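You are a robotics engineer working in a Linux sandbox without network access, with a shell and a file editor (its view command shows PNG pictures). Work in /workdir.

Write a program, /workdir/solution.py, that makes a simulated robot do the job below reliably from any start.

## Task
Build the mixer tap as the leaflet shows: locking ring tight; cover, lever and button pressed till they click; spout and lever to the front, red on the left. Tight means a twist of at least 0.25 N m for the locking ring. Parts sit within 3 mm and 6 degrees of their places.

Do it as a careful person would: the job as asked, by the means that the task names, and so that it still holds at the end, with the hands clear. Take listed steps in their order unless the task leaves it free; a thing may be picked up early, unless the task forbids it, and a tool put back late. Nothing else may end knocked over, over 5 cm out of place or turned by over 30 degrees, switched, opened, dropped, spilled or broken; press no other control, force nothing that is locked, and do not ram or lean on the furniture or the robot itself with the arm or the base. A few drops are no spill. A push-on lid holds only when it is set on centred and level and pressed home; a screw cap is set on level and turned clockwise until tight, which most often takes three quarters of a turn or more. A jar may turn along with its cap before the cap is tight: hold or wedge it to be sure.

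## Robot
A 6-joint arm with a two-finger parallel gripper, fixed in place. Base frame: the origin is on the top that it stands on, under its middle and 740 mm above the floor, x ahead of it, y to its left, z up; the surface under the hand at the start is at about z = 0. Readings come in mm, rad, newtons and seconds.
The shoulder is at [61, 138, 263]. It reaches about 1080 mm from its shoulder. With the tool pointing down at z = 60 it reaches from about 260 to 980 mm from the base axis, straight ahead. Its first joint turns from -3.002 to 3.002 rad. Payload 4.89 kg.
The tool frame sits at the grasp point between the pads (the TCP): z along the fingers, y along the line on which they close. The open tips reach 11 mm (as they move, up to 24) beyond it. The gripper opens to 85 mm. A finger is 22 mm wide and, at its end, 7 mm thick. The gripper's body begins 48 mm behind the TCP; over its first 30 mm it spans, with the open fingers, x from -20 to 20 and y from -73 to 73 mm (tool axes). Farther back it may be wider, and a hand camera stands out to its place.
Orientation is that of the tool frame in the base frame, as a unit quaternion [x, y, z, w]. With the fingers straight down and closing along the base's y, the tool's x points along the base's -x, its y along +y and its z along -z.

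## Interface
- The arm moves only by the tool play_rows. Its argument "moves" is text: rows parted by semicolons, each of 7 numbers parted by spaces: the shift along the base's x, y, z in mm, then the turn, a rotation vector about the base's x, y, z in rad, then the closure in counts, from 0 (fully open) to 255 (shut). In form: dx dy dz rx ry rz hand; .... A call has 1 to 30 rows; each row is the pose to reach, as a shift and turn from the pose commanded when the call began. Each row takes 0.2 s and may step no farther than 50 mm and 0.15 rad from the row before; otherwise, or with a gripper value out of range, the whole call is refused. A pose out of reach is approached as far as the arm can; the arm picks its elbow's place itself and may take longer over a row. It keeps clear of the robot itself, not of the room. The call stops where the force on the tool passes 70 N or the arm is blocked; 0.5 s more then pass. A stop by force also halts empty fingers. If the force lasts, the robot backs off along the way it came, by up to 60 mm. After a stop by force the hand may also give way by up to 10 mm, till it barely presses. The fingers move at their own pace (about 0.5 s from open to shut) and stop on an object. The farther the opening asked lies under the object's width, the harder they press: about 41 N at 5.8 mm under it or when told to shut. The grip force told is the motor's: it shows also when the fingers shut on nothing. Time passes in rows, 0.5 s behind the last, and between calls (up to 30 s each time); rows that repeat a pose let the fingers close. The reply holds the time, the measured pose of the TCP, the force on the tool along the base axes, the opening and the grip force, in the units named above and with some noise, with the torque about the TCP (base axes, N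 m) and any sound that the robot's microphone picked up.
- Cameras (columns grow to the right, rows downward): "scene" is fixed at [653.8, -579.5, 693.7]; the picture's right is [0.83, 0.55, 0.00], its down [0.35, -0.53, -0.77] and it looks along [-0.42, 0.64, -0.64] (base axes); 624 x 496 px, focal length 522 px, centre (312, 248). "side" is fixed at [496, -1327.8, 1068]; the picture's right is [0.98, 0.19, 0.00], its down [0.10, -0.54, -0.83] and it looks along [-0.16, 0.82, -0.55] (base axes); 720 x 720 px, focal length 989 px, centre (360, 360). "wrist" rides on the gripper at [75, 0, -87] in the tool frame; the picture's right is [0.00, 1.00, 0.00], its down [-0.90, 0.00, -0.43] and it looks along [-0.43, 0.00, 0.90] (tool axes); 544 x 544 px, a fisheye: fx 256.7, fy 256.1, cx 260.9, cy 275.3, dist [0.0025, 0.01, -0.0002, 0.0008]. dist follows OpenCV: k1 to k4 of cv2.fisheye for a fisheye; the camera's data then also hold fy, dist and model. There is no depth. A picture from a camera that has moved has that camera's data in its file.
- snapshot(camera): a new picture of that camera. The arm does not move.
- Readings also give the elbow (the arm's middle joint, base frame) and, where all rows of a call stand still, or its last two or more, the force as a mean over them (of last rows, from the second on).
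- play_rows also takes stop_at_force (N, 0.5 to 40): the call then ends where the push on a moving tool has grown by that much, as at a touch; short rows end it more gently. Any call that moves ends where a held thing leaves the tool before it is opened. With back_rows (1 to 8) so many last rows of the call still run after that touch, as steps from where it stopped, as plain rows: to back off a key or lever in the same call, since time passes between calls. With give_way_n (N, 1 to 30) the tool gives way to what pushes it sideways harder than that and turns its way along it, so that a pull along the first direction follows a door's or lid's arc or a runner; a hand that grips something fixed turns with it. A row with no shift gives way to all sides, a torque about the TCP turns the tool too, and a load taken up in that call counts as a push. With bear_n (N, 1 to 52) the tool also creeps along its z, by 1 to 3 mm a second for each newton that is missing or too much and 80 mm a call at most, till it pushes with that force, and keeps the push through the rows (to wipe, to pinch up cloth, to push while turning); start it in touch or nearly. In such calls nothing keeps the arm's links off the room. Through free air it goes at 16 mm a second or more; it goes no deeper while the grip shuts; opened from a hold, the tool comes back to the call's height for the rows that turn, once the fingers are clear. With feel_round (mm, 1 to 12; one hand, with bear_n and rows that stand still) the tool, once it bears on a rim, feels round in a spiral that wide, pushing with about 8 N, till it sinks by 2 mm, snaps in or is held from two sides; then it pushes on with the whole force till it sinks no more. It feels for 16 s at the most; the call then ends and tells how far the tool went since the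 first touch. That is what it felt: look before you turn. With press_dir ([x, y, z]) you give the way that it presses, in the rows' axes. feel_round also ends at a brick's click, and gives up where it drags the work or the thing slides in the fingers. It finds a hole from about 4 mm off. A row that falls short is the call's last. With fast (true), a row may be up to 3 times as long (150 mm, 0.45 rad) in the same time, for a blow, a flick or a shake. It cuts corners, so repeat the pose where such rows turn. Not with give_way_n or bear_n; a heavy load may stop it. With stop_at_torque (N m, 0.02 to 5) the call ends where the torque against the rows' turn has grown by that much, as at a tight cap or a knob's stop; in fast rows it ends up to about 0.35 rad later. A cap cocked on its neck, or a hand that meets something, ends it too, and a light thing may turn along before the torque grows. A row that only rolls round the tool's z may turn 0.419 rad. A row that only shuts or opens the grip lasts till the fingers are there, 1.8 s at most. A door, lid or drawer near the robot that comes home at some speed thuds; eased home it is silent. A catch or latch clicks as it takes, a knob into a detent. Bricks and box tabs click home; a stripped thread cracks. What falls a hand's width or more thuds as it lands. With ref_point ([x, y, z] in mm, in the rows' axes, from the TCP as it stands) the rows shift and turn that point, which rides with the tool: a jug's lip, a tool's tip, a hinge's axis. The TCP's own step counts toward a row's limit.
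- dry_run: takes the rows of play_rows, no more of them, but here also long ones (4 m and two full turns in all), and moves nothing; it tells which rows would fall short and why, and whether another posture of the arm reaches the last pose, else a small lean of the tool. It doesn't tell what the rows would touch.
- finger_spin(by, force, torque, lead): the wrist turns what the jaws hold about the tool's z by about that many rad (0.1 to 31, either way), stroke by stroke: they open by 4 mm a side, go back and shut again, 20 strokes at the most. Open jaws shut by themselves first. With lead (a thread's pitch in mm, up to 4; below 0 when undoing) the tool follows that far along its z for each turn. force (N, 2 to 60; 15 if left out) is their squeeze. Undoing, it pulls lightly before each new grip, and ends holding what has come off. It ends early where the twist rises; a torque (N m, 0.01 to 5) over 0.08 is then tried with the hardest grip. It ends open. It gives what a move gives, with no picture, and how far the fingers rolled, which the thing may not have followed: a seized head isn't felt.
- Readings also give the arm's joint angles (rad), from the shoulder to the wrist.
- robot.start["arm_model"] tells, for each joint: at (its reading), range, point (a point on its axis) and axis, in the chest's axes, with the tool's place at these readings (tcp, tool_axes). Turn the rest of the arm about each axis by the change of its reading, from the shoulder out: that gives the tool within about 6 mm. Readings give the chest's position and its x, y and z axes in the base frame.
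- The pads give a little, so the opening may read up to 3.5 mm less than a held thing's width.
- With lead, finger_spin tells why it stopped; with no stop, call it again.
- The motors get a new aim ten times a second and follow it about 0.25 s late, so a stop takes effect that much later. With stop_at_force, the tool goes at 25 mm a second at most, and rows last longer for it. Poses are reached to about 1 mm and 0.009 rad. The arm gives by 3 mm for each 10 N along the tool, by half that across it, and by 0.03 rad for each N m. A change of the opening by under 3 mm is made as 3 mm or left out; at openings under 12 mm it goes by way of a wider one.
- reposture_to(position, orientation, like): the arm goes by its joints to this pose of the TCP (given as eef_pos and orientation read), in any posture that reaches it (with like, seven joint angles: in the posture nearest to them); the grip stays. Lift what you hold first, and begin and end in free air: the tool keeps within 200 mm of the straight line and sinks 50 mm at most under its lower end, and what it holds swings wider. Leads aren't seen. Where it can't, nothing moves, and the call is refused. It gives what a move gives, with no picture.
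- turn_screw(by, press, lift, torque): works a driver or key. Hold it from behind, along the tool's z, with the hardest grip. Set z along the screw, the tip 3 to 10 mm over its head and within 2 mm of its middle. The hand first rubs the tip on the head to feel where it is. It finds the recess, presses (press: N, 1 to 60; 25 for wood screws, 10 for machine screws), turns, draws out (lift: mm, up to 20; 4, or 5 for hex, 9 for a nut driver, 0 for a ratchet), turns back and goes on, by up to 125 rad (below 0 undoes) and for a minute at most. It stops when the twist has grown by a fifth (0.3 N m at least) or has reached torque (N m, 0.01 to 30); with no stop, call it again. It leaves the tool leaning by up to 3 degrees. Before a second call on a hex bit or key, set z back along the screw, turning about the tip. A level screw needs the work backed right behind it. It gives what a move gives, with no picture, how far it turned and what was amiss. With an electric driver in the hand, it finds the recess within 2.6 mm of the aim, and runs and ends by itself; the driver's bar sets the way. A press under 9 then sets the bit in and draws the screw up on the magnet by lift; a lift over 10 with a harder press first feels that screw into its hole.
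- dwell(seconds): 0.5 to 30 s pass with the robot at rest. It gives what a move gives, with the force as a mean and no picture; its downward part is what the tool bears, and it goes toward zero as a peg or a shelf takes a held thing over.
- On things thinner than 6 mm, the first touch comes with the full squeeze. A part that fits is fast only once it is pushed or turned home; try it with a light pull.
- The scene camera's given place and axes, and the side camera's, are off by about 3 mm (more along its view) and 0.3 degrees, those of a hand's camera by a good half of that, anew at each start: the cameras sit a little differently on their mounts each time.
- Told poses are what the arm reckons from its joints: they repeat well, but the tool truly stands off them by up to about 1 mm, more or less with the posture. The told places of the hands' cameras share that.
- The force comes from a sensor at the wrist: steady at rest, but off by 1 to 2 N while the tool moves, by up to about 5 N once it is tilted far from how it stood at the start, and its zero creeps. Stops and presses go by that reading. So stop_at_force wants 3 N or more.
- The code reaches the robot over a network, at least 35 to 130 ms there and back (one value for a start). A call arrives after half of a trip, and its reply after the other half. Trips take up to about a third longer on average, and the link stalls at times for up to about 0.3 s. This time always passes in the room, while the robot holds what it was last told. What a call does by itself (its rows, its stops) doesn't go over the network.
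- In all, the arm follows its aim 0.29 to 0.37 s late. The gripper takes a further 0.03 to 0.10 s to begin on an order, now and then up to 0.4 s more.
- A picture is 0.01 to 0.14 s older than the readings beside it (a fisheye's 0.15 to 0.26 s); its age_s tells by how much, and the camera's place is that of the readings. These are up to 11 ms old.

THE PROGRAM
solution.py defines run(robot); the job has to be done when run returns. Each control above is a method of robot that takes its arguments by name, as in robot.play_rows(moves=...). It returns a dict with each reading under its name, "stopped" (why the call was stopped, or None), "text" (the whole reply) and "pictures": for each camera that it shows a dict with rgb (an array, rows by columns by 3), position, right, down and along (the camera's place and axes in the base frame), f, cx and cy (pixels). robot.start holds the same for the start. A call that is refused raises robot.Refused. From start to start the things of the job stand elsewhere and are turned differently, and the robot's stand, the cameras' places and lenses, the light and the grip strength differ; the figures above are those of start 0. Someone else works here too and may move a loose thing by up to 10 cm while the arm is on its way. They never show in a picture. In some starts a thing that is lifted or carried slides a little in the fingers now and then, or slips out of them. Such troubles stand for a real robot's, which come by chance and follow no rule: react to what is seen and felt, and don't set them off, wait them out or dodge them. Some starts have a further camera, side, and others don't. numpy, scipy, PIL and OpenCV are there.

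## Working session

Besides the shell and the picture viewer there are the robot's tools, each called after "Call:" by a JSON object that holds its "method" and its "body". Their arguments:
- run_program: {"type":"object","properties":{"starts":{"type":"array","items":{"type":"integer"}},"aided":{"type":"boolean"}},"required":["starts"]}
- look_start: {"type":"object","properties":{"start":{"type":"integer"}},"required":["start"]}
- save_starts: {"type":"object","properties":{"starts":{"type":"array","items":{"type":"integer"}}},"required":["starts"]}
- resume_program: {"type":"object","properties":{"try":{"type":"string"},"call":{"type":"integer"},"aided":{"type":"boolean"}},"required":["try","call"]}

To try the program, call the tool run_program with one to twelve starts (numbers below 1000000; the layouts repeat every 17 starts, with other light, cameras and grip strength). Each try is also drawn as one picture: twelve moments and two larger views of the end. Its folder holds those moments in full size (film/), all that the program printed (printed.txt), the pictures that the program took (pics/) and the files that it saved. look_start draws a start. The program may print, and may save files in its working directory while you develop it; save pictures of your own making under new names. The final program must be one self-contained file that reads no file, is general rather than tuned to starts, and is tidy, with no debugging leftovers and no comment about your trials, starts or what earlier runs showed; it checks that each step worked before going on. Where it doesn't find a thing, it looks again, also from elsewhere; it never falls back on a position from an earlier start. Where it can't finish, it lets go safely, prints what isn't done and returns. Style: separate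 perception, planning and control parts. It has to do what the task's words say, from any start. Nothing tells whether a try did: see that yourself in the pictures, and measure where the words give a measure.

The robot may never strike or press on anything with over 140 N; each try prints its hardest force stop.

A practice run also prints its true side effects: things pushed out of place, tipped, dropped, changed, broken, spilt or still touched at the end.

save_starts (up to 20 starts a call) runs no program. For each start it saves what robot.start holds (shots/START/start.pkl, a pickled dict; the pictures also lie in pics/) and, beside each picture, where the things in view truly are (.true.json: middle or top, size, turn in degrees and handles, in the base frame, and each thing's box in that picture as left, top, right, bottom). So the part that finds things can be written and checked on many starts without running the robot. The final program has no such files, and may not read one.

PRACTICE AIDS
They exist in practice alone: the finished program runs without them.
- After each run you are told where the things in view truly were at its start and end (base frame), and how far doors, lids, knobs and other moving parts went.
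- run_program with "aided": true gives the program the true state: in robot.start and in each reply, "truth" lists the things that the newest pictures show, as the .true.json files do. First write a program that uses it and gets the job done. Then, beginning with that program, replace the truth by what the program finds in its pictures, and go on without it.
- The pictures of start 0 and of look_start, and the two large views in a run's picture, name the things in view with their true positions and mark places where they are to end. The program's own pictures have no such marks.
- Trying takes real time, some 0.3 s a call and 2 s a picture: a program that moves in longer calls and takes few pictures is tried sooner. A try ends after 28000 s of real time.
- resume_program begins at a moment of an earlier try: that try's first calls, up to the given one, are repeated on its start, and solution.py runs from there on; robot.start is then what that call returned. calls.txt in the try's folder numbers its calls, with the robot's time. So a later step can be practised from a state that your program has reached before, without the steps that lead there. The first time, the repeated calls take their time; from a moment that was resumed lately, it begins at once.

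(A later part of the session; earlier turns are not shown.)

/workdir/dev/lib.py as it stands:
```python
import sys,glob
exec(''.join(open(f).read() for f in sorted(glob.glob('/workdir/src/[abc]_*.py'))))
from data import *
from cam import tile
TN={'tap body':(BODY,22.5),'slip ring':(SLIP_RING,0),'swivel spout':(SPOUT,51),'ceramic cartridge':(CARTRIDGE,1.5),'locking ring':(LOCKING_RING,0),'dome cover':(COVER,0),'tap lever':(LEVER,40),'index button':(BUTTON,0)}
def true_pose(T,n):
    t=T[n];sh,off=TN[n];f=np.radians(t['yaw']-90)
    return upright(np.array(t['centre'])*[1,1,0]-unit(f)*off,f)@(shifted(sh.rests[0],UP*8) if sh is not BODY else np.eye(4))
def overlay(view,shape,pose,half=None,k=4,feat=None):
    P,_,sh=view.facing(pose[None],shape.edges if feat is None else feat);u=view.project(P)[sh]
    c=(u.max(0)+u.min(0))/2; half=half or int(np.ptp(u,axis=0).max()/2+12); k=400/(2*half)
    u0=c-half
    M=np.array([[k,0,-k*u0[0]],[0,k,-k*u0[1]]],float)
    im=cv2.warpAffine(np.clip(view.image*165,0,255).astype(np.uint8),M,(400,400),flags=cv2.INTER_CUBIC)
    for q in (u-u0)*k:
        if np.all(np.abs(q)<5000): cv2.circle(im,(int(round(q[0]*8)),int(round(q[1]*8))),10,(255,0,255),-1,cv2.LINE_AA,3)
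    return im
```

```bash
cd /workdir && cat src/c_see.py src/c_see2.py
```

```text
# ------------------------------------------------------------------ perception: pictures

def ramp(value, low, high):
    return np.clip((value - low) / (high - low), 0, 1)


def balanced(rgb):
    """The picture scaled so that the worktop, the commonest light grey in it, reads 1."""
    image = rgb.astype(np.float32)
    pixels = image[::3, ::3].reshape(-1, 3)
    value = pixels.max(axis=1)
    grey = pixels[(value > 0.6 * np.percentile(value, 90)) & (np.ptp(pixels, axis=1) < 0.2 * value)]
    return image / (np.median(grey, axis=0) if len(grey) > 200 else 160.0).astype(np.float32)


def colour_maps(image):
    red, green, blue = np.moveaxis(image, 2, 0)
    value = image.max(axis=2) + 0.05
    grey = ramp(np.ptp(image, axis=2) / value, 0.36, 0.16)
    maps = {
        "grey": grey,
        "white": grey * ramp(value, 0.65, 0.95),
        "dark": grey * ramp(value, 0.95, 0.8),
        "brass": np.maximum(ramp((2 * green - red - blue) / value, 0.06, 0.16), 0.8 * ramp(value, 1.3, 1.45)),
        "blue": ramp((blue - red) / value, 0.03, 0.15),
        "red": ramp(np.minimum(red - green, red + blue - 2 * green) / value, 0.06, 0.2),
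    }
    maps["painted"] = np.maximum(maps["red"], maps["blue"])
    return maps


def edge_map(image):
    """Per pixel, the direction of the edge there as a doubled angle; its length tells how clear it is."""
    dx, dy = (cv2.Sobel(image, cv2.CV_32F, *order) / 8 for order in ((1, 0), (0, 1)))
    xx, yy, xy = (cv2.GaussianBlur((a * b).sum(axis=2), (0, 0), 0.6) for a, b in ((dx, dx), (dy, dy), (dx, dy)))
    faint = 0.015 + 0.045 * image.max(axis=2)
    return np.dstack([yy - xx, -2 * xy]) / (xx + yy + faint ** 2)[..., None]


def sample(image, pixels, how=cv2.INTER_LINEAR):
    """The image's values at a table of (column, row) places."""
    pixels = np.asarray(pixels, np.float32)
    return np.concatenate([cv2.remap(image, pixels[k:k + 30000], None, how) for k in range(0, len(pixels), 30000)])


class View:
    """A picture with its camera; mount is the correction of the camera's told place."""

    def __init__(self, picture, mount=np.eye(4)):
        axes = np.array([picture["right"], picture["down"], picture["along"]], float).T
        self.told = pose_of(picture["position"], Rotation.from_matrix(axes).as_matrix())
        self.pose = self.told @ mount
        self.raw = picture  # DBG
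        self.focal = np.array([picture["f"], picture.get("fy", picture["f"])], np.float32)
        self.centre = np.array([picture["cx"], picture["cy"]], np.float32)
        self.fisheye = [float(k) for k in picture["dist"]] if picture.get("model") == "fisheye" else None
        self.image = cv2.GaussianBlur(balanced(np.asarray(picture["rgb"])), (0, 0), 0.6)
        self.colours = colour_maps(self.image)
        self.edges = edge_map(self.image)

    def project(self, points, camera=None):
        camera = (self.pose if camera is None else camera).astype(points.dtype)
        local = (points - camera[:3, 3]) @ camera[:3, :3]
        if self.fisheye is None:
            scale = 1 / np.maximum(local[..., 2], 1)
        else:
            off_axis = np.hypot(local[..., 0], local[..., 1]) + 1e-6
            angle = np.arctan2(off_axis, local[..., 2])
            scale = angle * np.polyval(np.array(self.fisheye[::-1] + [1], points.dtype), angle * angle) / off_axis
        return local[..., :2] * scale[..., None] * self.focal + self.centre

    def facing(self, poses, features):
        """Places and tangents of a shape's features for each of a stack of poses, and whether they show."""
        poses, features = np.asarray(poses, np.float32), features.astype(np.float32)
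        axes = poses[:, :3, :3].transpose(0, 2, 1)
        points, tangents = features[:, :3] @ axes + poses[:, None, :3, 3], features[:, 3:6] @ axes
        sight = self.pose[:3, 3].astype(np.float32) - points
        round_ = np.flatnonzero(features[:, 9])
        across = np.cross(tangents[:, round_], sight[:, round_])
        points[:, round_] += across * (features[round_, 9] / np.linalg.norm(across, axis=2))[..., None]
        return points, tangents, np.einsum("...i,...i", sight, features[:, 6:9] @ axes) >= 0

    def trace(self, points, tangents):
        """Where edge points lie in the picture, and which way the edge runs there."""
        pixels = self.project(points)
        along = self.project(points + tangents / 2) - pixels
        return pixels, along / (np.hypot(along[..., 0], along[..., 1])[..., None] + 1e-9)

    def colour_at(self, name, poses, patch):
        """For each pose, how much of the patch has this colour; a patch that doesn't show counts as all."""
        points, _, shows = self.facing(poses, patch)
        return ((sample(self.colours[name], self.project(points)) * shows).sum(axis=1) + 1e-6) / (shows.sum(axis=1) + 1e-6)

    def pixel_size(self, place):
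        return np.linalg.norm(place - self.pose[:3, 3]) / self.focal[0]


# ------------------------------------------------------------------ perception: finding shapes

def edge_match(view, poses, edges):
    points, tangents, shows = view.facing(poses, edges)
    pixels, along = view.trace(points, tangents)
    seen, x, y = sample(view.edges, pixels), along[..., 0], along[..., 1]
    agreement = (seen[..., 0] * (x * x - y * y) + seen[..., 1] * 2 * x * y) * shows
    return np.maximum(agreement.sum(axis=1) / (shows.sum(axis=1) + 1e-6), 0)


def colour_match(view, poses, colours):
    match = np.ones(len(poses))
    for name, patch in colours:
        match *= 0.1 + 0.9 * view.colour_at(name, poses, patch)
    return match ** (1 / max(len(colours), 1))


def rim_match(view, shape, poses):
    return edge_match(view, poses, shape.rims) * colour_match(view, poses, shape.colours)


def match(view, shape, poses):
    """From 0 to 1, how well the picture shows the shape at each pose."""
    score = rim_match(view, shape, poses)
    if shape.keyed:
        score = np.sqrt(score * edge_match(view, poses, shape.marks) * colour_match(view, poses, shape.mark_colours))
    return score


def spun(shape, pose, turns):
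    """The pose turned by each angle about the vertical through the shape's middle."""
    return np.array([nudge(np.r_[0, 0, 0, UP * angle], shape.middle(pose)) @ pose for angle in turns])


def best_turn(view, shape, pose):
    poses = spun(shape, pose, np.arange(0, 360, 2) * DEG)
    return poses[match(view, shape, poses).argmax()]


def candidates(view, shape, guess, span, turns=(0.0,), count=12):
    """The likeliest poses that lie as the guess does, within span of it; best first."""
    step = 2 * view.pixel_size(shape.middle(guess))
    offsets = np.arange(-span, span + step, step)
    shifts = np.stack(np.meshgrid(offsets, offsets, [0.0]), axis=-1).reshape(-1, 3)
    poses, scores = np.tile(guess, (len(shifts), 1, 1)), np.zeros(len(shifts))
    for turned in spun(shape, guess, turns):
        trials = np.tile(turned.astype(np.float32), (len(shifts), 1, 1))
        trials[:, :3, 3] += shifts
        showing = shape.rims[view.facing([turned], shape.rims)[2][0]]
        rough = edge_match(view, trials, showing[::len(showing) // 14 + 1])
        likely = np.argsort(-rough)[:len(rough) // 25 + 50]
        score = rim_match(view, shape, trials[likely])
        better = likely[score > scores[likely]]
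        poses[better], scores[likely] = trials[better], np.maximum(score, scores[likely])
    peaks = np.flatnonzero(scores == maximum_filter(scores.reshape(len(offsets), -1), 5).ravel())
    poses = poses[peaks[np.argsort(-scores[peaks])[:count]]]
    if shape.keyed:
        poses = np.array([best_turn(view, shape, pose) for pose in poses])
    return poses[np.argsort(-match(view, shape, poses))]


# ------------------------------------------------------------------ perception: exact poses

FINGER_ROW = 320
SEEN, SURE, CLEAR = 0.4, 0.55, 0.65
LYING = np.array([3, 3, 1.5, 0.02, 0.02, 0.1])
STANDING = np.array([3, 3, 1e-3, 1e-5, 1e-5, 0.03])
HELD = np.array([0.15, 0.3, 0.15, 0.003, 0.003, 0.015])
SLID = np.array([0.15, 0.3, 0.5, 0.003, 0.02, 0.015])
SWINGING = np.array([0.2, 0.2, 0.5, 0.003, 0.01, 0.03])
MOUNT = np.array([2, 2, 2, 0.005, 0.005, 0.005])


def nearest_edges(view, pose, edges, reach):
    """For each feature: its place on the thing, the picture's edge within reach pixels, its normal and clarity."""
    points, tangents, shows = (values[0] for values in view.facing([pose], edges))
    pixels, along = view.trace(points.astype(float), tangents)
    normal = along[:, ::-1] * [1, -1]
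    offsets = np.arange(-reach - 1, reach + 1.01, 0.25)
    across = pixels[:, None] + offsets[:, None] * normal[:, None]
    profile = sum(sample(view.image, across + k * along[:, None], cv2.INTER_CUBIC) for k in (-1, 0, 1)) / 3
    slope, offsets = np.linalg.norm(profile[:, 4:] - profile[:, :-4], axis=2), offsets[3:-3]
    before, here, after = slope[:, :-2], slope[:, 1:-1], slope[:, 2:]
    merit = np.sqrt(here) * (here >= before) * (here > after) * np.exp(-0.5 * (offsets / reach) ** 2)
    best = (np.arange(len(edges)), merit.argmax(axis=1))
    peak = 0.125 * (before - after)[best] / np.minimum((before - 2 * here + after)[best], -1e-9)
    weight = ramp(here[best], 0.02, 0.08) * (merit[best] > 0) * shows
    pixels = pixels + (offsets[best[1]] + np.clip(peak, -0.25, 0.25))[:, None] * normal
    return apply(np.linalg.inv(pose), points), pixels, normal, weight


def fit(views, edges, pose, slack, pivot=None, mount_slack=None, reaches=(3, 2, 1.5, 1.5), lowest_row=np.inf):
    """Moves the pose till the edges lie on those of the pictures; gives the pose and the camera's mount.

    slack is how far it may be off, along and about the axes of the pivot (a pose in the thing's
    frame). With mount_slack, the hand camera's mount is fitted too.
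    """
    pivot = pose_of(UP * edges[0, 2]) if pivot is None else pivot
    back = np.linalg.inv(pivot)
    slack = np.concatenate([slack, [] if mount_slack is None else mount_slack])
    change = np.zeros(len(slack))
    mount = np.linalg.inv(views[0].told) @ views[0].pose

    def state(values):
        return pose @ pivot @ nudge(values) @ back, mount if mount_slack is None else mount @ nudge(values[6:])

    def misses(values, found):
        thing, camera = state(values)
        return np.concatenate([((view.project(apply(thing, points), view.told @ camera) - pixels) * normal).sum(axis=1)
                               for view, (points, pixels, normal, _) in zip(views, found)])

    for reach in reaches:
        thing, camera = state(change)
        for view in views:
            view.pose = view.told @ camera
        found = [nearest_edges(view, thing, edges, reach) for view in views]
        clarity = np.concatenate([weight * (pixels[:, 1] < lowest_row) for _, pixels, _, weight in found])
        for _ in range(4):
            miss = misses(change, found)
            slopes = np.stack([misses(change + step, found) - miss for step in np.diag(slack) * 1e-3], axis=1) * 1e3
            weighted = slopes.T * clarity / (miss ** 2 + (reach / 3) ** 2)
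            change -= slack * np.linalg.solve(weighted @ slopes + np.eye(len(slack)), weighted @ miss + change / slack)
    return state(change)


@dataclass
class Sighting:
    shape: Shape
    pose: np.ndarray
    score: float

    @property
    def middle(self):
        return self.shape.middle(self.pose)

    @property
    def fallen(self):
        return tilt_of(self.pose) > 40 * DEG

    def distance(self, other):
        return np.linalg.norm((self.middle - other.middle)[:2])

    def overlaps(self, other):
        first, second = (apply(one.pose, UP * one.shape.height / 2)[:2] for one in (self, other))
        return np.linalg.norm(first - second) < self.shape.radius + other.shape.radius - 10

    def repeats(self, other):
        return self.shape is other.shape and self.distance(other) < 15


def sighting(views, shape, pose, slack=LYING):
    """The shape fitted near the pose. One clear view of several doesn't count: the second best gives the score."""
    pivot = pose_of(shape.focus) if shape.focus else None
    pose, _ = fit(views, shape.edges, pose, slack, pivot, lowest_row=FINGER_ROW if shape is PLATE else np.inf)
    return Sighting(shape, pose, sorted(float(match(view, shape, pose[None])[0]) for view in views)[-2:][0])


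def sightings(view, shape, centre, span, rests, grounds=GROUNDS[:1]):
    """The likeliest places of a loose part round the centre, if it lies in one of these ways."""
    found = []
    for ground, rest in product(grounds, rests):
        guess = shifted(rest, (centre - shape.middle(rest)) * [1, 1, 0] + UP * ground)
        extent = np.linalg.norm(apply(guess, shape.rims[:, :3]) - shape.middle(guess), axis=1).max()
        swept = extent * np.sin(tilt_of(rest)) / view.pixel_size(shape.middle(guess))
        turns = np.linspace(0, 2 * np.pi, int(np.clip(2 * swept, 1, 144 if shape.focus else 8)), endpoint=False)
        found += [sighting([view], shape, pose) for pose in candidates(view, shape, guess, span, turns)[:3]]
    return [one for one in found if one.score > SEEN]


def any_way(view, shape, centre, span, grounds=GROUNDS[:1]):
    """The likeliest places of a loose part round the centre, whether it stands or has fallen over."""
    return [one for look in (shape, *shape.fallen) for one in sightings(view, look, centre, span, look.rests, grounds)]


def agreed(views, guesses):
    """The guess that the views bear out best."""
    return max((sighting(views, one.shape, one.pose) for one in guesses), key=lambda one: one.score)


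def pinned_down(views, shape, last):
    """A loose part in close views: as it was last seen, or else lying in any way near by."""
    guesses = [sighting([view], last.shape, candidates(view, last.shape, last.pose, 8)[0]) for view in views]
    seen = agreed(views, guesses)
    if seen.score > CLEAR and not seen.fallen:
        return seen
    return agreed(views, guesses + [one for view in views[-2:] for one in any_way(view, shape, last.middle, 25, GROUNDS)])


def on_tap(views, shape, seat, highest):
    """The best sighting of a part on the tap's axis, between its seat and this height."""
    poses = [candidates(views[0], shape, at_height(seat, z), 10, count=2)[0] for z in np.arange(seat[2, 3], highest, 4)]
    return agreed(views, [sighting(views[:1], shape, pose) for pose in poses])


def tell_apart(found):
    """One sighting for each part, by name, no two at one place; the clearest are served first."""
    chosen = {}
    for one in sorted(found, key=lambda one: -one.score):
        if one.shape.name not in chosen and not any(one.overlaps(other) for other in chosen.values()):
            chosen[one.shape.name] = one
    return chosen


def with_lug_in_front(views, pose):
    """The cartridge's pose turned by quarters so that x points to its red lug; None if that isn't seen."""
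    poses = spun(CARTRIDGE, pose, np.arange(4) * np.pi / 2)
    red = sum(view.colour_at("red", poses, LUG) for view in views)
    return poses[red.argmax()] if red.max() > 0.2 + 2 * np.sort(red)[-2] else None


def twisted(view, shape, pose):
    """The pose turned about its own axis, if its marks show clearly better that way."""
    poses = pose @ np.array([upright((0, 0, 0), angle) for angle in np.arange(-180, 180) * DEG])
    scores = edge_match(view, poses, shape.marks) * colour_match(view, poses, shape.mark_colours)
    return poses[scores.argmax()] if scores.max() > 0.15 + 1.3 * scores[177:184].max() else pose


def in_hand(view, shape, tool, held, pads, slide):
    """A held part's sighting in the tool's frame, given where it was in the hand before.

    One picture doesn't tell how far off the part is. So it is taken to have either shifted a little
    across the line of sight, or else slid in the given direction and tipped about the pads' middle.
    """
    record('hand', view, shape=shape.name, tool=tool, held=held, pads=pads)  # DBG

    def showing(features):
        return features[view.facing([tool @ held], features)[2][0]] * (np.arange(10) < 6)

    edges = showing((shape.in_hand or shape).edges)
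    colours = [(name, showing(patch)) for name, patch in shape.in_hand.colours] if shape.in_hand else []

    def score(poses):
        return edge_match(view, poses, edges) * colour_match(view, poses, colours)

    def best(changes, slack):
        guesses = np.array([nudge(change, pads) @ held for change in changes])
        sizes = np.linalg.norm(np.array(changes) / [10, 10, 10, 0.3, 0.3, 0.3], axis=1)
        guess = guesses[(score(tool @ guesses) - 0.05 * sizes).argmax()]
        if can_twist:
            guess = np.linalg.inv(tool) @ twisted(view, shape, tool @ guess)
        pose, _ = fit([view], edges, tool @ guess, slack, np.linalg.inv(guess) @ pose_of(pads), reaches=(1.5, 1.5))
        return Sighting(shape, np.linalg.inv(tool) @ pose, float(score(pose[None])[0]))

    closing = np.array([0.0, 1.0, 0.0])
    across = np.cross(closing, shape.middle(held) - (np.linalg.inv(tool) @ view.pose)[:3, 3])
    across /= np.linalg.norm(across)
    can_twist = bool(shape.mark_colours)
    twists = [held[:3, 2] * angle * DEG for angle in (range(-4, 5) if can_twist else [0])]
    kept = best([np.r_[across * shift + closing * side, twist] for shift in np.arange(-2, 2.1, 0.4)
                 for side in np.arange(-1.2, 1.3, 0.4) for twist in twists], HELD)
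    slid = best([np.r_[slide * shift + closing * side, closing * pitch] for shift in np.arange(-9, 14, 0.5)
                 for side in (-0.6, 0, 0.6) for pitch in np.arange(-21, 22, 1.5) * DEG], SLID)
    log('   hand', shape.name, 'kept %.2f' % kept.score, delta(np.eye(4), held, kept.pose, shape, 0), 'slid %.2f' % slid.score, delta(np.eye(4), held, slid.pose, shape, 0))  # DBG
    return slid if slid.score > kept.score + 0.06 else kept


LOG = []  # DBG
def log(*items):  # DBG
    LOG.append(' '.join(str(item) for item in items))  # DBG
RECORD = []  # DBG
TRUTH = {}  # DBG
def record(kind, view, **data):  # DBG
    pic = dict(view.raw); pic['rgb'] = cv2.imencode('.png', np.asarray(pic['rgb']))[1].tobytes()  # DBG
    RECORD.append(dict(tag=kind, pic=pic, mount=np.linalg.inv(view.told) @ view.pose, truth=dict(TRUTH), **data))  # DBG
def delta(frame, a, b, shape, top=1):  # DBG
    return '[%.1f %.1f %.1f | %.1f %.1f %.1f]' % (*((shape.middle(b) - shape.middle(a) if top else (b - a)[:3, 3]) @ frame[:3, :3]), *(turn_between(a, b) @ frame[:3, :3] / DEG))  # DBG


def settled(views, seen):
    """A standing part's sighting set into one of its ways to rest, if the pictures can't tell it from that."""
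    for ground, rest in product(GROUNDS, seen.shape.rests):
        pose = upright(UP * ground, heading(seen.pose)) @ rest
        off = seen.middle - seen.shape.middle(pose)
        if abs(off[2]) < 3.9 and np.linalg.norm(turn_between(pose, seen.pose)) < 4 * DEG:
            return sighting(views, seen.shape, shifted(pose, off * [1, 1, 0]), STANDING)
    return seen


def spout_on(view, seat):
    """The sighting of the spout on the tap, however it is swung."""
    poses = spun(SPOUT, seat, np.arange(-120, 121) * DEG)
    pose = poses[edge_match(view, poses, SPOUT.marks).argmax()]
    pose, _ = fit([view], SPOUT.marks, pose, SWINGING, pivot=np.eye(4))
    return Sighting(SPOUT, pose, float(edge_match(view, pose[None], SPOUT.marks)[0]))
```

```bash
cd /workdir && cat src/d_route.py src/e_plan.py src/f_arm.py
```

```text
# ------------------------------------------------------------------ planning: what is in the way
# Obstacles are upright columns, one row each: x, y, radius, height of the top.

FIRST_AXIS = np.array([60.0, 0.0])
WRIST_OFFSET = 131.0
STAND = np.array([(x, y, 20, 100) for x in range(-100, 131, 23) for y in range(-195, 111, 17)
                  if x == 130 or y in (-195, 111)], float)


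def hull(shape):
    """Points on the outside of a part."""
    features = [arc(radius, z, 16) for radius, z in shape.profile]
    if shape.bar_tip:
        length, half_width, z = shape.bar_tip
        features += [line((shape.radius, side, 0.6 * z), (length + 5, side, z), 9) for side in (-half_width, half_width)]
    return np.vstack(features)[:, :3]


def columns(shape, pose):
    """Columns that enclose a part."""
    if tilt_of(pose) > 40 * DEG:
        return np.insert(apply(pose, hull(shape)), 2, 8, axis=1)
    spots = [(0, 0, shape.height, shape.radius)]
    if shape.bar_tip:
        length, half_width, z = shape.bar_tip
        spots += [(x, 0, z, half_width + 2) for x in np.linspace(shape.radius, length - 5, 9)]
    spots = np.array(spots, float)
    return np.insert(apply(pose, spots[:, :3]), 2, spots[:, 3], axis=1)


def leaflet_columns(body):
    """The leaflet leans back from a line behind the tap."""
    spots = apply(body, [(-95 - back, side, min(20 + 2 * back, 270))
                         for back in range(0, 181, 20) for side in range(-290, 291, 29)])
    return np.insert(spots, 2, 18, axis=1)


def hand_points(opening):
    """Points on the underside of the fingers, the gripper's body and the camera, in the tool's frame."""
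    half, tip = opening / 2, tip_reach(opening)
    profile = [(11, half, tip), (11, half + 7.5, tip), (11, half + 9, tip - 18), (14, half + 14, tip - 30),
               (19, half + 24, tip - 45), (19, half / 2 + 46, -35), (20, 63 + opening / 8.5, -48), (38, 20, -48)]
    points = [(x * along, y * side, z) for x, y, z in profile for along in (-1, 0, 1) for side in (-1, 1)]
    return np.array(points + [(x, y, -65) for x in (60, 100) for y in (-25, 0, 25)])


def load_points(shape):
    """Points of a part that is carried, with room for its bar to sag."""
    points = hull(shape)
    return np.vstack([points, points - np.outer(np.maximum(points[:, 0] - shape.radius, 0), UP) / 4])


def first_joint(place):
    x, y = np.asarray(place)[:2] - FIRST_AXIS
    return np.arctan2(y, x) - np.arcsin(min(1.0, WRIST_OFFSET / np.hypot(x, y)))


def wrist_centre(tool):
    return apply(tool, -UP * 242)


def swept(tool, points):
    """These points of the tool, and points on the underside of the wrist's housings, in the base frame."""
    centre = wrist_centre(tool)
    across = unit(first_joint(centre) + np.pi / 2)
    link = np.cross(across, tool[:3, 2])
    inner = centre + 100 * link / np.linalg.norm(link)
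    housings = np.array([centre + 80 * tool[:3, 2], centre, inner, inner - WRIST_OFFSET * across])
    shell = np.vstack([arc(45, -35, 6)[:, :3], -60 * UP])
    return np.vstack([apply(tool, points), (housings[:, None] + shell).reshape(-1, 3)])


def gaps(points, obstacles):
    """Level and upright distance from each point to each column."""
    level = np.linalg.norm(points[:, None, :2] - obstacles[:, :2], axis=2) - obstacles[:, 2]
    return level, points[:, None, 2] - obstacles[:, 3]


def clearance(points, obstacles):
    return np.maximum(*gaps(points, obstacles)).min()


def everywhere(height):
    """One column that covers the whole worktop."""
    return np.array([(0, 0, 5000, height)], float)


def safe_height(pose, points, obstacles):
    """The lowest TCP height here at which these points of the tool pass over everything."""
    level, above = gaps(swept(pose, points), obstacles)
    return pose[2, 3] + np.max(14 - above[level < 28])


# ------------------------------------------------------------------ planning: routes

ROLL_LIMIT = 2.85
INNER_RADIUS = 295.0


def radius_of(place):
    return np.linalg.norm(np.asarray(place)[:2] - FIRST_AXIS)


def neutral_yaw(place):
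    """The tool's heading at this place when the wrist's roll is in the middle of its range."""
    return first_joint(place) + np.pi


def ceiling(place):
    """How high the TCP may be here before the elbow leans back into the pole on the robot's stand."""
    forearm = np.sqrt(max(radius_of(place) ** 2 - WRIST_OFFSET ** 2, 0)) - 25
    return 439 - np.sqrt(392 ** 2 - forearm ** 2) if first_joint(place) > 0.42 and forearm < 392 else np.inf


def split_tool(pose):
    """The wrist's roll and the remaining lean (a rotation vector in tool axes) of a tool pose."""
    _, _, z, w = Rotation.from_matrix(pose[:3, :3] @ np.diag([1.0, -1.0, -1.0])).as_quat()
    yaw = 2 * np.arctan2(z, w)
    lean = Rotation.from_matrix(tool_pose((0, 0, 0), yaw)[:3, :3].T @ pose[:3, :3]).as_rotvec()
    return wrap(neutral_yaw(pose[:3, 3]) - yaw), lean


def outward(place, distance):
    return place + np.append(place[:2] - FIRST_AXIS, 0) * distance / radius_of(place)


def route(start, goal, points, obstacles):
    """Waypoints: straight up, over the obstacles and round the robot, straight down."""
    (roll0, lean0), (roll1, lean1) = split_tool(start), split_tool(goal)
    a, b = start[:3, 3], goal[:3, 3]
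    length = np.linalg.norm((b - a)[:2])
    shares = np.linspace(0, 1, int(max(length / 25, abs(roll1 - roll0) / 0.25)) + 2)
    places = a + np.outer(shares, b - a)
    detours = 1.5 * length * np.minimum(shares, 1 - shares)

    def pose_at(place, share):
        level = tool_pose(place, neutral_yaw(place) - roll0 - (roll1 - roll0) * share)
        return level @ pose_of(axes=turn(lean0 + (lean1 - lean0) * share))

    for _ in range(3):
        floors = np.array([safe_height(pose_at(*at), points, obstacles) for at in zip(places, shares)])
        floors = np.minimum(np.maximum.accumulate(floors), np.maximum.accumulate(floors[::-1])[::-1])
        for k, floor in enumerate(floors):
            while detours[k] > 5 and (radius_of(places[k]) < INNER_RADIUS or ceiling(places[k]) < floor):
                places[k], detours[k] = outward(places[k], 5), detours[k] - 5
    places[:, 2] = np.maximum(floors, np.minimum(places[:, 2], [ceiling(place) for place in places]))
    return [pose_at(*at) for at in zip(places, shares)] + [goal]


def blend(start, end, share):
    place = start[:3, 3] + (end[:3, 3] - start[:3, 3]) * share
    return pose_of(place, turn(turn_between(start, end) * share) @ start[:3, :3])


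def in_steps(start, waypoints, step, swing=0.13):
    """The way through the waypoints, cut into poses no more than step and swing apart."""
    way = [start, *waypoints]
    sizes = [max(np.linalg.norm(b[:3, 3] - a[:3, 3]) / step, np.linalg.norm(turn_between(a, b)) / swing, 1e-6)
             for a, b in zip(way, way[1:])]
    ends = np.cumsum([0, *sizes])
    count = int(np.ceil(ends[-1]))
    spots = np.interp(np.arange(1, count) * ends[-1] / count, ends, np.arange(len(way)))
    return [blend(way[int(spot)], way[int(spot) + 1], spot % 1) for spot in spots] + [way[-1]]


def viewpoints(target, height, turns=(0, -1, 1, -2, 2), setbacks=(75, 115, 155)):
    """Tool poses from which the hand camera sees the target; with a setback of 75 it is right above it."""
    for setback in setbacks:
        for angle in turns:
            yaw = neutral_yaw(target) + angle
            place = target - unit(yaw) * setback
            place = outward(place, max(INNER_RADIUS - radius_of(place), 0))
            yield tool_pose((*place[:2], max(min(height, ceiling(place)), 0.7 * height)), yaw)


# ------------------------------------------------------------------ planning: the steps and their grasps

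ANY_WAY = np.arange(0, 360, 15) * DEG
CLEAR_OF_BAR = np.array([0, 15, -15, 30, -30, 180, 165, -165, 150, -150]) * DEG
OVER_BAR = np.array([90, 80, 100, -90, -80, -100]) * DEG  # one finger over the bar, so that it can't sag
ON_FLATS = np.array([0, 90, 180, 270]) * DEG


@dataclass(eq=False)
class Step:
    """One step of the leaflet. Heights are those of the part's underside, unless said otherwise."""
    shape: Shape
    width: float        # the opening read when the part is held
    tips: float         # the fingertips' height above the part's underside
    grips: np.ndarray   # headings of the tool, from the part's front, at which it can be held
    entry: float        # the height at which it first meets the tap
    release: float      # the height at which it is let go
    seat: float         # the height at which it ends
    spread: float       # the opening at which the fingertips touch its top
    waist: tuple = ()   # where it is held when it has fallen over: x, z and the width there
    clicks: bool = False

    @property
    def opening(self):
        return self.width + 13

    @property
    def engaged(self):
        """How far short of the release it may stop and still be sure to be on the tap."""
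        return 0.4 * (self.entry - self.release)

    @property
    def pads(self):
        """The middle of the pads' touch on the part, in the tool's frame."""
        return UP * (tip_reach(self.width) - (self.shape.height - self.tips) / 2)


STEPS = [
    Step(SLIP_RING, 53.0, 1.5, ANY_WAY, entry=105, release=51, seat=35, spread=45),
    Step(SPOUT, 52.0, 41.0, OVER_BAR, entry=105, release=43, seat=43, spread=46, waist=(58, 34, 18)),
    Step(CARTRIDGE, 9.2, 54.0, ON_FLATS, entry=105, release=75, seat=75, spread=0, waist=(0, 30, 36)),
    Step(LOCKING_RING, 50.0, 8.0, ANY_WAY, entry=122, release=100, seat=96, spread=28, waist=(0, 12, 50)),
    Step(COVER, 58.5, 8.0, ANY_WAY, entry=121, release=97, seat=96, spread=28, waist=(0, 15, 58), clicks=True),
    Step(LEVER, 39.5, 8.0, CLEAR_OF_BAR, entry=147, release=132, seat=131, spread=0, waist=(38, 26.5, 11.5), clicks=True),
    Step(BUTTON, 17.9, 8.5, ANY_WAY, entry=159, release=152, seat=152, spread=0, waist=(0, 10, 18), clicks=True),
]
SPOUT_STEP = STEPS[1]
SPOUT_END = tool_pose((114, 0, 43), 0, -0.45) @ pose_of(-UP * 18)  # the fingers astride the spout's end, in its frame


def grip_on(step, yaw, lean):
    """The tool's pose in the part's frame when it holds the part."""
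    pads = tool_pose(UP * (step.tips + 4 + 8 * abs(lean)), yaw, lean)
    return pads @ pose_of(UP * (4 - tip_reach(step.width)))


def alike(tool, other):
    """Whether two grasps put the fingers in much the same places."""
    return np.linalg.norm((tool - other)[:3, 3]) < 8 and abs(tool[:3, 1] @ other[:3, 1]) > 0.97


def levelled(shape, pose):
    """The part's pose raised just off its support and set upright."""
    middle = apply(pose, UP * shape.height / 3)
    return upright(middle + UP * (2 + shape.radius * np.sin(tilt_of(pose)) - shape.height / 3), heading(pose))


def over_tap(step, held, body, height):
    """The tool's pose that has the held part on the tap's axis at this height, facing the front."""
    tool = body @ pose_of(UP * height) @ np.linalg.inv(held)
    if step.shape.keyed:
        return tool
    return nudge(np.r_[0, 0, 0, UP * (heading(body) - heading(tool))], body[:3, 3]) @ tool


def grasps(step, pose, body, obstacles):
    """Ways to hold the part, as tool poses in its frame; the roomiest and most upright come first."""
    options = []
    hand = hand_points(step.opening)
    for yaw in step.grips:
        for lean in (0, 0.2, -0.2, 0.4, -0.4, 0.55, -0.55):
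            grip = grip_on(step, yaw, lean)
            at_tap = over_tap(step, np.linalg.inv(grip), body, step.seat)
            rolls = [abs(split_tool(tool)[0]) for tool in (pose @ grip, at_tap)]
            room = clearance(swept(pose @ grip, hand), obstacles)
            if max(rolls) < ROLL_LIMIT:
                cost = (60 * abs(lean) - min(room, 14) - 4 * min(room, 2) + 0.5 * rolls[0]
                        + 1.5 * abs(wrap(heading(at_tap) - heading(body))))
                options.append((cost, grip))
    return [grip for _, grip in sorted(options, key=lambda option: option[0])]


# ------------------------------------------------------------------ planning: standing a fallen part up
# The part is taken with the hand leant one way and set down with it leant the other way. What is
# upside down gets onto its side in one go and onto its feet in the next.

BAR_FACE = turn([0, -13 * DEG, 0]) @ UP
SPARE_OPENING = 18.0


def lowest(pose, points):
    return apply(pose, points)[:, 2].min()


def waist_grips(step, pose, axis):
    """Tool poses that hold a fallen part so that it can be turned about this level axis, each with its cost."""
    x, z, width = step.waist
    hand, ground = hand_points(width), lowest(pose, hull(step.shape))
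    closing = pose[:3, :3] @ BAR_FACE if step.shape.bar_tip else axis
    leans, slides = ([0], [0]) if step.shape.bar_tip else (np.arange(-4, 5) * 0.2, (-6, -3, 0, 3, 6))
    for side, lean, slide, depth in product((-1, 1), leans, slides, (3, 5, 8)):
        tool = tool_pose(apply(pose, (x, 0, z)), np.arctan2(closing[1], closing[0]) + side * np.pi / 2, lean)
        tool = tool @ pose_of((slide, 0, depth - tip_reach(width)))
        if lowest(tool, hand) > ground + 1 and lowest(tool, hand[-6:]) > ground + 10:
            yield 12 * abs(lean) - 2 * min(depth, 11 - abs(slide)), tool


def raised(step, pose, tool, axis):
    """The held part's pose turned up as far as the hand can set it down, with the cost of that."""
    outside, hand = hull(step.shape), hand_points(step.waist[2])
    hand[:, 2] += 6 * (hand[:, 2] < 0)
    options = []
    for tilt in (0, 8, 16, 24, 30, 36, 42, 80, 90, 100, 110):
        turned = nudge(np.r_[0, 0, 0, axis * (tilt_of(pose) - tilt * DEG)], step.shape.middle(pose)) @ pose
        turned = shifted(turned, UP * (lowest(pose, outside) - lowest(turned, outside)))
        drop = max(lowest(pose, outside) + 1 - lowest(turned @ np.linalg.inv(pose) @ tool, hand), 0)
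        if tilt * DEG < tilt_of(pose) - 0.5 and drop < 10:
            options.append((0.6 * tilt + 3 * drop, shifted(turned, UP * drop)))
    return min(options, key=lambda option: option[0], default=(np.inf, pose))


def strain(tool, points, obstacles):
    """The cost of a leant pose of the tool: for things in the way, for the wrist's roll and for a tight elbow."""
    place = wrist_centre(tool) - UP * 242
    roll = abs(split_tool(pose_of(place, tool[:3, :3]))[0])
    room = clearance(swept(tool, points), np.vstack([obstacles, everywhere(-12)]))
    cramped = max(INNER_RADIUS + 30 - radius_of(place), 0) + max(place[2] + 80 - ceiling(place), 0)
    return 10 * max(8 - room, 0) + roll + 100 * max(roll - 2.3, 0) + 0.5 * cramped


def rightings(step, pose, obstacles):
    """Ways to stand a fallen part up, best first: the tool's poses where it is taken and set down."""
    axis = np.cross(pose[:3, 2], UP)
    axes = [unit(angle) for angle in ANY_WAY[::2]] if tilt_of(pose) > 150 * DEG else [axis / np.linalg.norm(axis)]
    hand, plans, options = hand_points(step.waist[2] + SPARE_OPENING), [], []
    for axis in axes:
        for grip_cost, tool in waist_grips(step, pose, axis):
            cost, turned = raised(step, pose, tool, axis)
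            plans.append((grip_cost + cost + strain(tool, hand, obstacles), tool, turned))
    for cost, tool, turned in sorted(plans, key=lambda plan: plan[0])[:12]:
        held = np.linalg.inv(tool) @ pose
        part = apply(held, hull(step.shape))
        for place, out in product(spun(step.shape, turned, ANY_WAY[::2]), (0, 40, 80)):
            put = pose_of(outward(place[:3, 3], out), place[:3, :3]) @ np.linalg.inv(held)
            swing = abs(split_tool(put)[0] - split_tool(tool)[0])
            options.append((cost + swing + out / 8 + strain(put, np.vstack([hand, part]), obstacles), tool, put))
    return [(tool, put) for cost, tool, put in sorted(options, key=lambda option: option[0]) if cost < np.inf]


# ------------------------------------------------------------------ control: the arm

GIVE = 0.3  # mm that the arm yields for each newton along the tool


class Setback(Exception):
    """A step went wrong and has to be begun again."""


class GiveUp(Exception):
    """The job can't be finished."""


class Arm:
    """Absolute moves on top of play_rows; keeps track of the commanded pose."""

    def __init__(self, robot):
        self.robot = robot
        self.reading = robot.start
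        self.adopt_measured()
        self.asked = self.width
        self.free_force = 0.0
        self.clicks = 0

    @property
    def closure(self):
        """The gripper's counts for the opening asked."""
        return int(round(np.interp(self.asked, [0, 17.9, 35.3, 52.1, 65.2, 85.1], [255, 200, 150, 100, 60, 0])))

    @property
    def measured(self):
        return pose_of(self.reading["eef_pos"], Rotation.from_quat(self.reading["orientation"]).as_matrix())

    @property
    def width(self):
        return self.reading["grip_width"]

    @property
    def z(self):
        return self.reading["eef_pos"][2]

    @property
    def push(self):
        """How hard the tool presses down."""
        return self.reading["wrist_force"][2] - self.free_force

    def holds(self):
        return self.reading["gripper_force"] > 5 and self.width > max(self.asked + 4, 3)

    def note(self, reply):
        self.reading = reply
        sounds = [text for text in reply["text"].splitlines() if text.startswith("heard")]
        self.clicks += any("snap" in text or "click" in text for text in sounds)
        extra = [t for t in reply['text'].splitlines() if not t.startswith(('time_s', 'eef_pos', 'orientation', 'wrist_force', 'moment', 'grip_width', 'gripper_force', 'joint', 'elbow', 'chest', 'mean', 'picture', 'truth'))]  # DBG
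        log('      t%.0f %s F%s w%.1f %s' % (reply['time_s'], np.round(reply['eef_pos'], 1), np.round(reply['wrist_force'], 1), self.width, ' / '.join(extra).replace('the commanded pose now lies on the row', '').replace('the force on the tool changed by as much as was asked', 'FORCE')[:200]))  # DBG
        return reply

    def adopt_measured(self):
        self.pose, self.samples = self.measured, 0

    def rows(self, poses):
        return "; ".join(
            "%.2f %.2f %.2f %.5f %.5f %.5f %d"
            % (*(pose[:3, 3] - self.pose[:3, 3]), *turn_between(self.pose, pose), self.closure)
            for pose in poses)

    def send(self, poses, **options):
        """One call; False if it was stopped."""
        reply = self.note(self.robot.play_rows(moves=self.rows(poses), **options))
        self.pose = poses[-1]
        return not reply["stopped"]

    def play(self, poses):
        """Runs through the poses in free air; False if the arm was stopped or fell short."""
        for first in range(0, len(poses), 15):
            arrived = self.send(poses[first:first + 15])
            off = np.linalg.norm(self.measured[:3, 3] - self.pose[:3, 3])
            if not arrived or off > 4 or np.linalg.norm(turn_between(self.pose, self.measured)) > 0.03:
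                self.adopt_measured()
                return False
            self.samples = min(self.samples + 1, 5)
            self.pose = blend(self.pose, self.measured, 1 / self.samples)
        return True

    def follow(self, waypoints, step=36.0):
        return self.play(in_steps(self.pose, waypoints, step) + [waypoints[-1]])

    def settle(self, pose):
        """A short move that ends exactly at the pose, also after the tool was pushed aside."""
        for _ in range(3):
            self.follow([pose], 6.0)
            if np.linalg.norm((self.measured - pose)[:3, 3]) < 0.9:
                break

    def reaches(self, *ways):
        """Whether the arm can go these ways, one after the other."""
        stride = sum(map(len, ways)) // (30 - 3 * len(ways)) + 1
        some = [pose for way in ways for pose in way[:-2:stride] + way[-2:]]
        return "every row is in reach" in self.robot.dry_run(moves=self.rows(some))["text"]

    def lower(self, z, force, step):
        """Straight down from free air to this height; False if it met something before."""
        self.free_force = self.reading["wrist_force"][2]
        poses = in_steps(self.pose, [at_height(self.pose, z)], step)
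        for first in range(0, len(poses), 30):
            if not self.send(poses[first:first + 30], stop_at_force=force):
                self.pose = at_height(self.pose, self.z - GIVE * max(self.push, 0))
                return False
        return True

    def bear(self, force, rows=6, spin=0.0, **options):
        """Presses straight down with this force, perhaps turning, and then stops pressing."""
        poses = [self.pose @ upright((0, 0, 0), spin * (k + 1) / rows) for k in range(rows)]
        self.send(poses, bear_n=force, press_dir=[0, 0, -1], **options)
        pressed = self.z
        for _ in range(3):
            if self.push > 2.5:
                self.send([shifted(self.pose, UP * GIVE * self.push)] * 2)
        self.adopt_measured()
        return pressed

    def rise(self, z, step=15.0):
        """Straight up to this height, out of whatever the tool is touching."""
        return z <= self.pose[2, 3] or self.follow([at_height(self.pose, z)], step)

    def set_opening(self, opening):
        self.asked = opening
        self.send([self.pose] * 2)

    def spin(self, angle, torque, lead):
        """Screws what the jaws hold; tells how far it went and whether the torque was reached."""
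        reply = self.note(self.robot.finger_spin(by=angle, force=30, torque=torque, lead=lead))
        self.adopt_measured()
        self.asked = self.width
        return abs(reply["fingers rolled"]), "torque asked" in (reply["stopped"] or "")

    def picture(self, camera="wrist"):
        log('      picture')  # DBG
        reply = self.robot.snapshot(camera=camera)
        for t in reply.get('truth', []):  # DBG
            old = TRUTH.get(t['name']); TRUTH[t['name']] = t  # DBG
            if old and np.linalg.norm(np.subtract(t['centre'], old['centre'])) > 2.5: log('   TRUTH', t['name'], old['centre'], '->', t['centre'], 'yaw', old['yaw'], t['yaw'], 'tilt', t['tilt'])  # DBG
        return reply["pictures"][camera]
```

```bash
cd /workdir && cat exp/res.py exp/twist.py exp/topple.py dev/sum.py; ls runs | tail -30
```

```text
# res.py RUN START FIRST_STEP [extra.py]: solution.py = library + resumed job
import sys,os,glob,re
sys.path.insert(0,'/workdir/dev')
from lib import *
run,s,k=sys.argv[1],int(sys.argv[2]),int(sys.argv[3])
L=load(s,run); mount=L[-1]['mount']
m=re.search(r'^body \[(.*?)\] (\S+)',open(f'/workdir/runs/{run}_start{s}/log.txt').read(),re.M)
body=upright([float(v) for v in m[1].split()],float(m[2])*DEG)
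src=''.join(open(f).read() for f in sorted(glob.glob('/workdir/src/[a-z]_*.py')))
extra=open(sys.argv[4]).read() if len(sys.argv)>4 else '''
def work(job):
    rest=[step for step in STEPS if step not in job.built]
    job.survey()
    for step in rest: job.carry_out(step)
    print(job.finish() if hasattr(job,'finish') else job.straighten_spout())
'''
src+=extra+f'''
def run(robot):
    job = Job(robot)
    job.mount=np.array({mount.tolist()}); job.body=np.array({body.tolist()})
    job.fixtures = np.vstack([STAND, leaflet_columns(job.body)]); job.built=STEPS[:{k}]
    try:
        job.back_out()
        work(job)
    except (Setback, GiveUp, robot.Refused) as trouble:
        print('STOP',trouble); job.let_go()
    finally:
        import pickle; pickle.dump(RECORD, open('log.pkl', 'wb')); open('log.txt', 'w').write('\\n'.join(LOG) + '\\n')
'''
open('/workdir/solution.py','w').write(src)

def work(job):
    arm, step = job.arm, STEPS[-1]
    def look():
        v = job.look_at_tap(step)
        s = sighting([v], BUTTON, twisted(v, BUTTON, job.seat_of(step)), np.array([.5, .5, 1, .01, .01, .1]))
        tw = wrap(heading(s.pose) - heading(job.body))
        print('twist %.1f score %.2f' % (tw / DEG, s.score), TRUTH['index button'])
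        return tw
    for torque in (0.05, 0.2):
        tw = look()
        grip = job.seat_of(step) @ grip_on(step, 0, 0)
        arm.asked = step.opening
        job.go(grip)
        arm.set_opening(8)
        goal = job.seat_of(step) @ grip_on(step, -tw, 0)
        print(arm.send(in_steps(arm.pose, [goal], 1, 0.03) + [goal], stop_at_torque=torque), arm.reading['moment'], arm.width)
        arm.adopt_measured()
        arm.set_opening(step.opening)
    look()
    grip = job.seat_of(step) @ grip_on(step, 0, 0)
    arm.asked = step.opening
    job.go(grip)
    arm.set_opening(8)
    print(arm.send(in_steps(grip, [shifted(grip, UP * 12)], 0.5), stop_at_force=20), arm.reading['wrist_force'], arm.width)
    arm.adopt_measured()
    job.view(); print(TRUTH['index button'])
    arm.set_opening(30)

def topple(job, step, target, place):
    """turn the part so that its tilt becomes target and put it down at place"""
    arm, shape = job.arm, step.shape
    job.inspect(shape)
    pose = job.loose[shape.name].pose
    x, z, width = step.waist
    hand = hand_points(width + 18); opts = []
    obstacles = job.obstacles(without=shape.name)
    if shape.bar_tip:
        grips = [(pose @ grip_on(step, yaw, lean), pose[:3, 0] * s) for yaw in (np.pi/2, -np.pi/2) for lean in (0.5, -0.5) for s in (1, -1)]
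        width = step.width
    else:
        ax = np.cross(pose[:3, 2], UP)
        axes = [unit(a) for a in ANY_WAY[::2]] if tilt_of(pose) < 0.3 else [-ax / np.linalg.norm(ax)]
        grips = [(t, a) for a in axes for c, t in waist_grips(step, pose, a) if c - 12 * (np.pi - tilt_of(t)) < -9]
    for tool, a in grips:
        turned = nudge(np.r_[0, 0, 0, a * (target * DEG - tilt_of(pose))], shape.middle(pose)) @ pose
        turned = shifted(turned, (place - shape.middle(turned)) * [1, 1, 0] + UP * (place[2] + 2 - lowest(turned, hull(shape))))
        put = turned @ np.linalg.inv(pose) @ tool
        if lowest(put, hand) < place[2] + 1 or lowest(put, hand[-6:]) < place[2] + 8: continue
        c = strain(tool, hand, obstacles)
        for p in spun(shape, turned, ANY_WAY[::3]):
            put = p @ np.linalg.inv(pose) @ tool
            opts.append((c + strain(put, hand, obstacles) + 10 * (np.pi - tilt_of(put)) ** 2, tool, put))
    opts.sort(key=lambda o: o[0])
    for c, tool, put in opts[:60]:
        if arm.reaches(job.way_to(tool), route(tool, put, hand, job.airspace())): break
    else: raise Setback('no topple')
    log('TOPPLE', shape.name, target, 'cost %.0f' % c)
    arm.asked = min(width + 14, 85)
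    job.go(shifted(tool, UP * 60)); arm.lower(tool[2, 3], 4, 4.0)
    job.close_on(shape, tool, width, 8, [])
    job.go(shifted(put, UP * 25)); arm.lower(put[2, 3] - 10, 3, 2.0)
    arm.set_opening(min(width + 14, 85))
    arm.follow([arm.pose @ pose_of(-UP * 60)], 5.0)
    job.lost_at, job.load = [place], None
    job.back_out()
    arm.asked = 85
    for turns, setbacks, h in (((0,1,-1), (75,), 250), ((1,-1), (0, 150), 250), ((0,1,-1), (75,), 110), ((0.8,-0.8), (5,), 110), ((-1.5,1.5), (145,), 110)):
        v = job.view_from(viewpoints(place, h, turns, setbacks))
        if v: record('data', v, shape=shape.name, target=target, pose=put @ np.linalg.inv(tool) @ pose)

def right(job, step):
    for _ in range(3):
        job.inspect(step.shape)
        if not job.loose[step.shape.name].fallen: return print(step.shape.name, 'stands')
        job.stand_up(step, [])

def work(job):
    job.survey()
    for k, targets in PLAN:
        step = STEPS[k]
        try:
            place = job.loose[step.shape.name].middle * [1, 1, 0] + UP * 8
            for target in targets: topple(job, step, target, place)
            right(job, step)
        except (Setback, GiveUp) as e:
            print(step.shape.name, e); job.let_go()
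PLAN = [(2, [90]), (3, [90, 180]), (4, [90, 180]), (6, [90, 180]), (1, [90])]
import sys,re,glob
# compact digest of logs: sum.py RUN [starts...]
run=sys.argv[1]
for d in sorted(glob.glob(f'/workdir/runs/{run}_start*'),key=lambda d:int(d.split('start')[1])):
    s=d.split('start')[1]
    if len(sys.argv)>2 and s not in sys.argv[2:]: continue
    try: T=open(d+'/log.txt').read().splitlines()
    except Exception: print('==',s,'no log'); continue
    out=[]
    for t in T:
        u=t.strip()
        if u.startswith('STEP'): out.append('\n  '+u[5:9]+':')
        elif u.startswith('hand'):
            m=re.search(r'kept (\S+) \[(.*?)\] slid (\S+) \[(.*?)\]',u); k,sl=float(m[1]),float(m[3])
            v=(m[4] if sl>k+0.06 else m[2]).replace('|','').split()
            out.append(('SLID%.2f>%.2f'%(sl,k) if sl>k+0.06 else 'k%.2f'%k)+'(%s %s %s p%s y%s)'%(v[0],v[1],v[2],v[4],v[5]))
        elif u.startswith('lowered'): out.append('L'+u.split()[-1])
        elif u.startswith('felt'): out.append('F'+u.split()[-1])
        elif u.startswith('top gap'): out.append('T'+u.split()[-1])
        elif u.startswith('pressed'): out.append('P'+u.split()[-1])
        elif u.startswith('grip') and u.split()[4]!='0': out.append('lean'+u.split()[4])
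        elif u.startswith(('rolled','Trying','fast','spout','again')): out.append(u.replace('Trying again: the ','!!'))
        elif u.startswith('plate'):
            v=re.search(r'\[(.*?)\]',u)[1].replace('|','').split()
            if abs(float(v[0]))+abs(float(v[1]))>2.5: out.append('PLATE(%s,%s)'%(v[0],v[1]))
        elif u.startswith('spot'):
            v=re.findall(r'\[(.*?)\]',u)[-1].replace('|','').split()
            if abs(float(v[0]))+abs(float(v[1]))>10: out.append('MOVED(%s,%s)'%(v[0],v[1]))
        elif 'left the tool' in u: out.append('LEFT@z'+re.search(r'\[(.*?)\]',u)[1].split()[2])
        if 'heard' in u: out.append('<'+re.search(r'heard: ([^/]*)',u)[1].strip()+'>')
    print('==',s,' '.join(out))
014_start17
014_start18
014_start19
014_start20
014_start23
014_start25
014_start26
014_start32
015_start19
016_start17
016_start19
016_start20
016_start25
017_start21
017_start22
017_start24
017_start27
017_start28
017_start29
017_start30
017_start31
017_start33
017_start34
017_start35
017_start37
018_start33
019_start33
020_start34
021_start33
022_start35
```

```bash
cd /workdir && cat runs/022_start35/printed.txt | cut -c1-400; tail -32 runs/022_start35/log.txt | cut -c1-200; head -5 runs/022_start35/calls.txt; ls runs/022_start35
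```

```text
twist 16.9 score 0.34 {'name': 'index button', 'centre': [353.0, -120.0, 160.0], 'size': [18.0, 18.0, 15.0], 'yaw': -71.0, 'tilt': 0, 'foot_top_z': [152.0, 167.0]}
True [-0.01, -0.17, 0.04] 17.9
twist 2.7 score 0.37 {'name': 'index button', 'centre': [353.0, -120.0, 160.0], 'size': [18.0, 18.0, 15.0], 'yaw': -88.0, 'tilt': 0, 'foot_top_z': [152.0, 167.0]}
True [0.11, -0.12, 0.04] 17.9
twist -0.7 score 0.32 {'name': 'index button', 'centre': [353.0, -120.0, 160.0], 'size': [18.0, 18.0, 15.0], 'yaw': -90.0, 'tilt': 0, 'foot_top_z': [152.0, 167.0]}
True [-1.4, 0.6, -0.8] 17.9
{'name': 'index button', 'centre': [353.0, -120.0, 171.0], 'size': [18.0, 18.0, 15.0], 'yaw': -90.0, 'tilt': 0, 'foot_top_z': [164.0, 179.0]}
      t422 [ 352.7 -120.7  227. ] F[-0.9  0.4  0.2] w85.3 
      picture
   plate 0.52 [-0.3 -0.6 0.0 | 0.0 0.0 0.1]
   seated button 0.34 [0.1 0.4 0.7 | -0.0 0.1 17.0]
      t424 [ 352.6 -118.7  185. ] F[-1.1 -0.1  0.2] w31.2 
      t425 [ 352.2 -119.   185.3] F[-1.2 -2.   0.7] w17.9 
      t429 [ 352.2 -119.   185.3] F[-1.4  0.5  0.3] w17.9 
      t431 [ 352.2 -119.   185.2] F[-1.6  0.1 -0.2] w30.4 
      t432 [ 352.5 -119.3  210.9] F[-1.4  0.1 -0.6] w30.4 
      t434 [ 353.1 -120.2  227.4] F[-1.4  0.6  0.3] w85.3 
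      picture
   plate 0.54 [0.5 -0.0 0.0 | -0.0 0.0 0.1]
   seated button 0.30 [0.4 0.5 -0.6 | -0.0 0.1 2.9]
      t436 [ 352.2 -119.2  184.6] F[-1.1  0.2  0.6] w30.4 
      t437 [ 352.2 -119.5  184.8] F[-1.1 -1.8  1. ] w17.9 
      t438 [ 352.3 -119.3  184.8] F[-0.5  0.2  0.5] w17.9 
      t440 [ 352.3 -119.3  184.7] F[-1.1  0.2 -0.1] w30.4 
      t441 [ 352.1 -119.2  211.7] F[-1.3 -0.2 -1. ] w30.4 
      t442 [ 352.8 -119.8  226.4] F[-1.4  0.  -0.1] w84.8 
      picture
   plate 0.52 [0.0 0.2 -0.0 | -0.0 0.0 0.0]
   seated button 0.30 [0.3 0.2 -1.1 | 0.0 0.1 -0.9]
      t444 [ 352.5 -119.7  185.1] F[-0.9  0.   0.3] w30.4 
      t446 [ 352.5 -119.6  185.2] F[-0.8  0.7  0.7] w17.9 
      t451 [ 352.4 -119.6  196.9] F[-1.4  0.6 -0.8] w17.9 heard: pop
      picture
   TRUTH index button [353.0, -120.0, 160.0] -> [353.0, -120.0, 171.0] yaw -90.0 -90.0 tilt 0
      t453 [ 352.4 -119.6  196.8] F[-1.6  0.4 -0.6] w29.6 
1 1.1 s play_rows
2 1.3 s snapshot
3 2.1 s dry_run
4 4.7 s play_rows
5 4.8 s snapshot
calls.txt
film
film.png
log.pkl
log.txt
pics
printed.txt
solution.py
```

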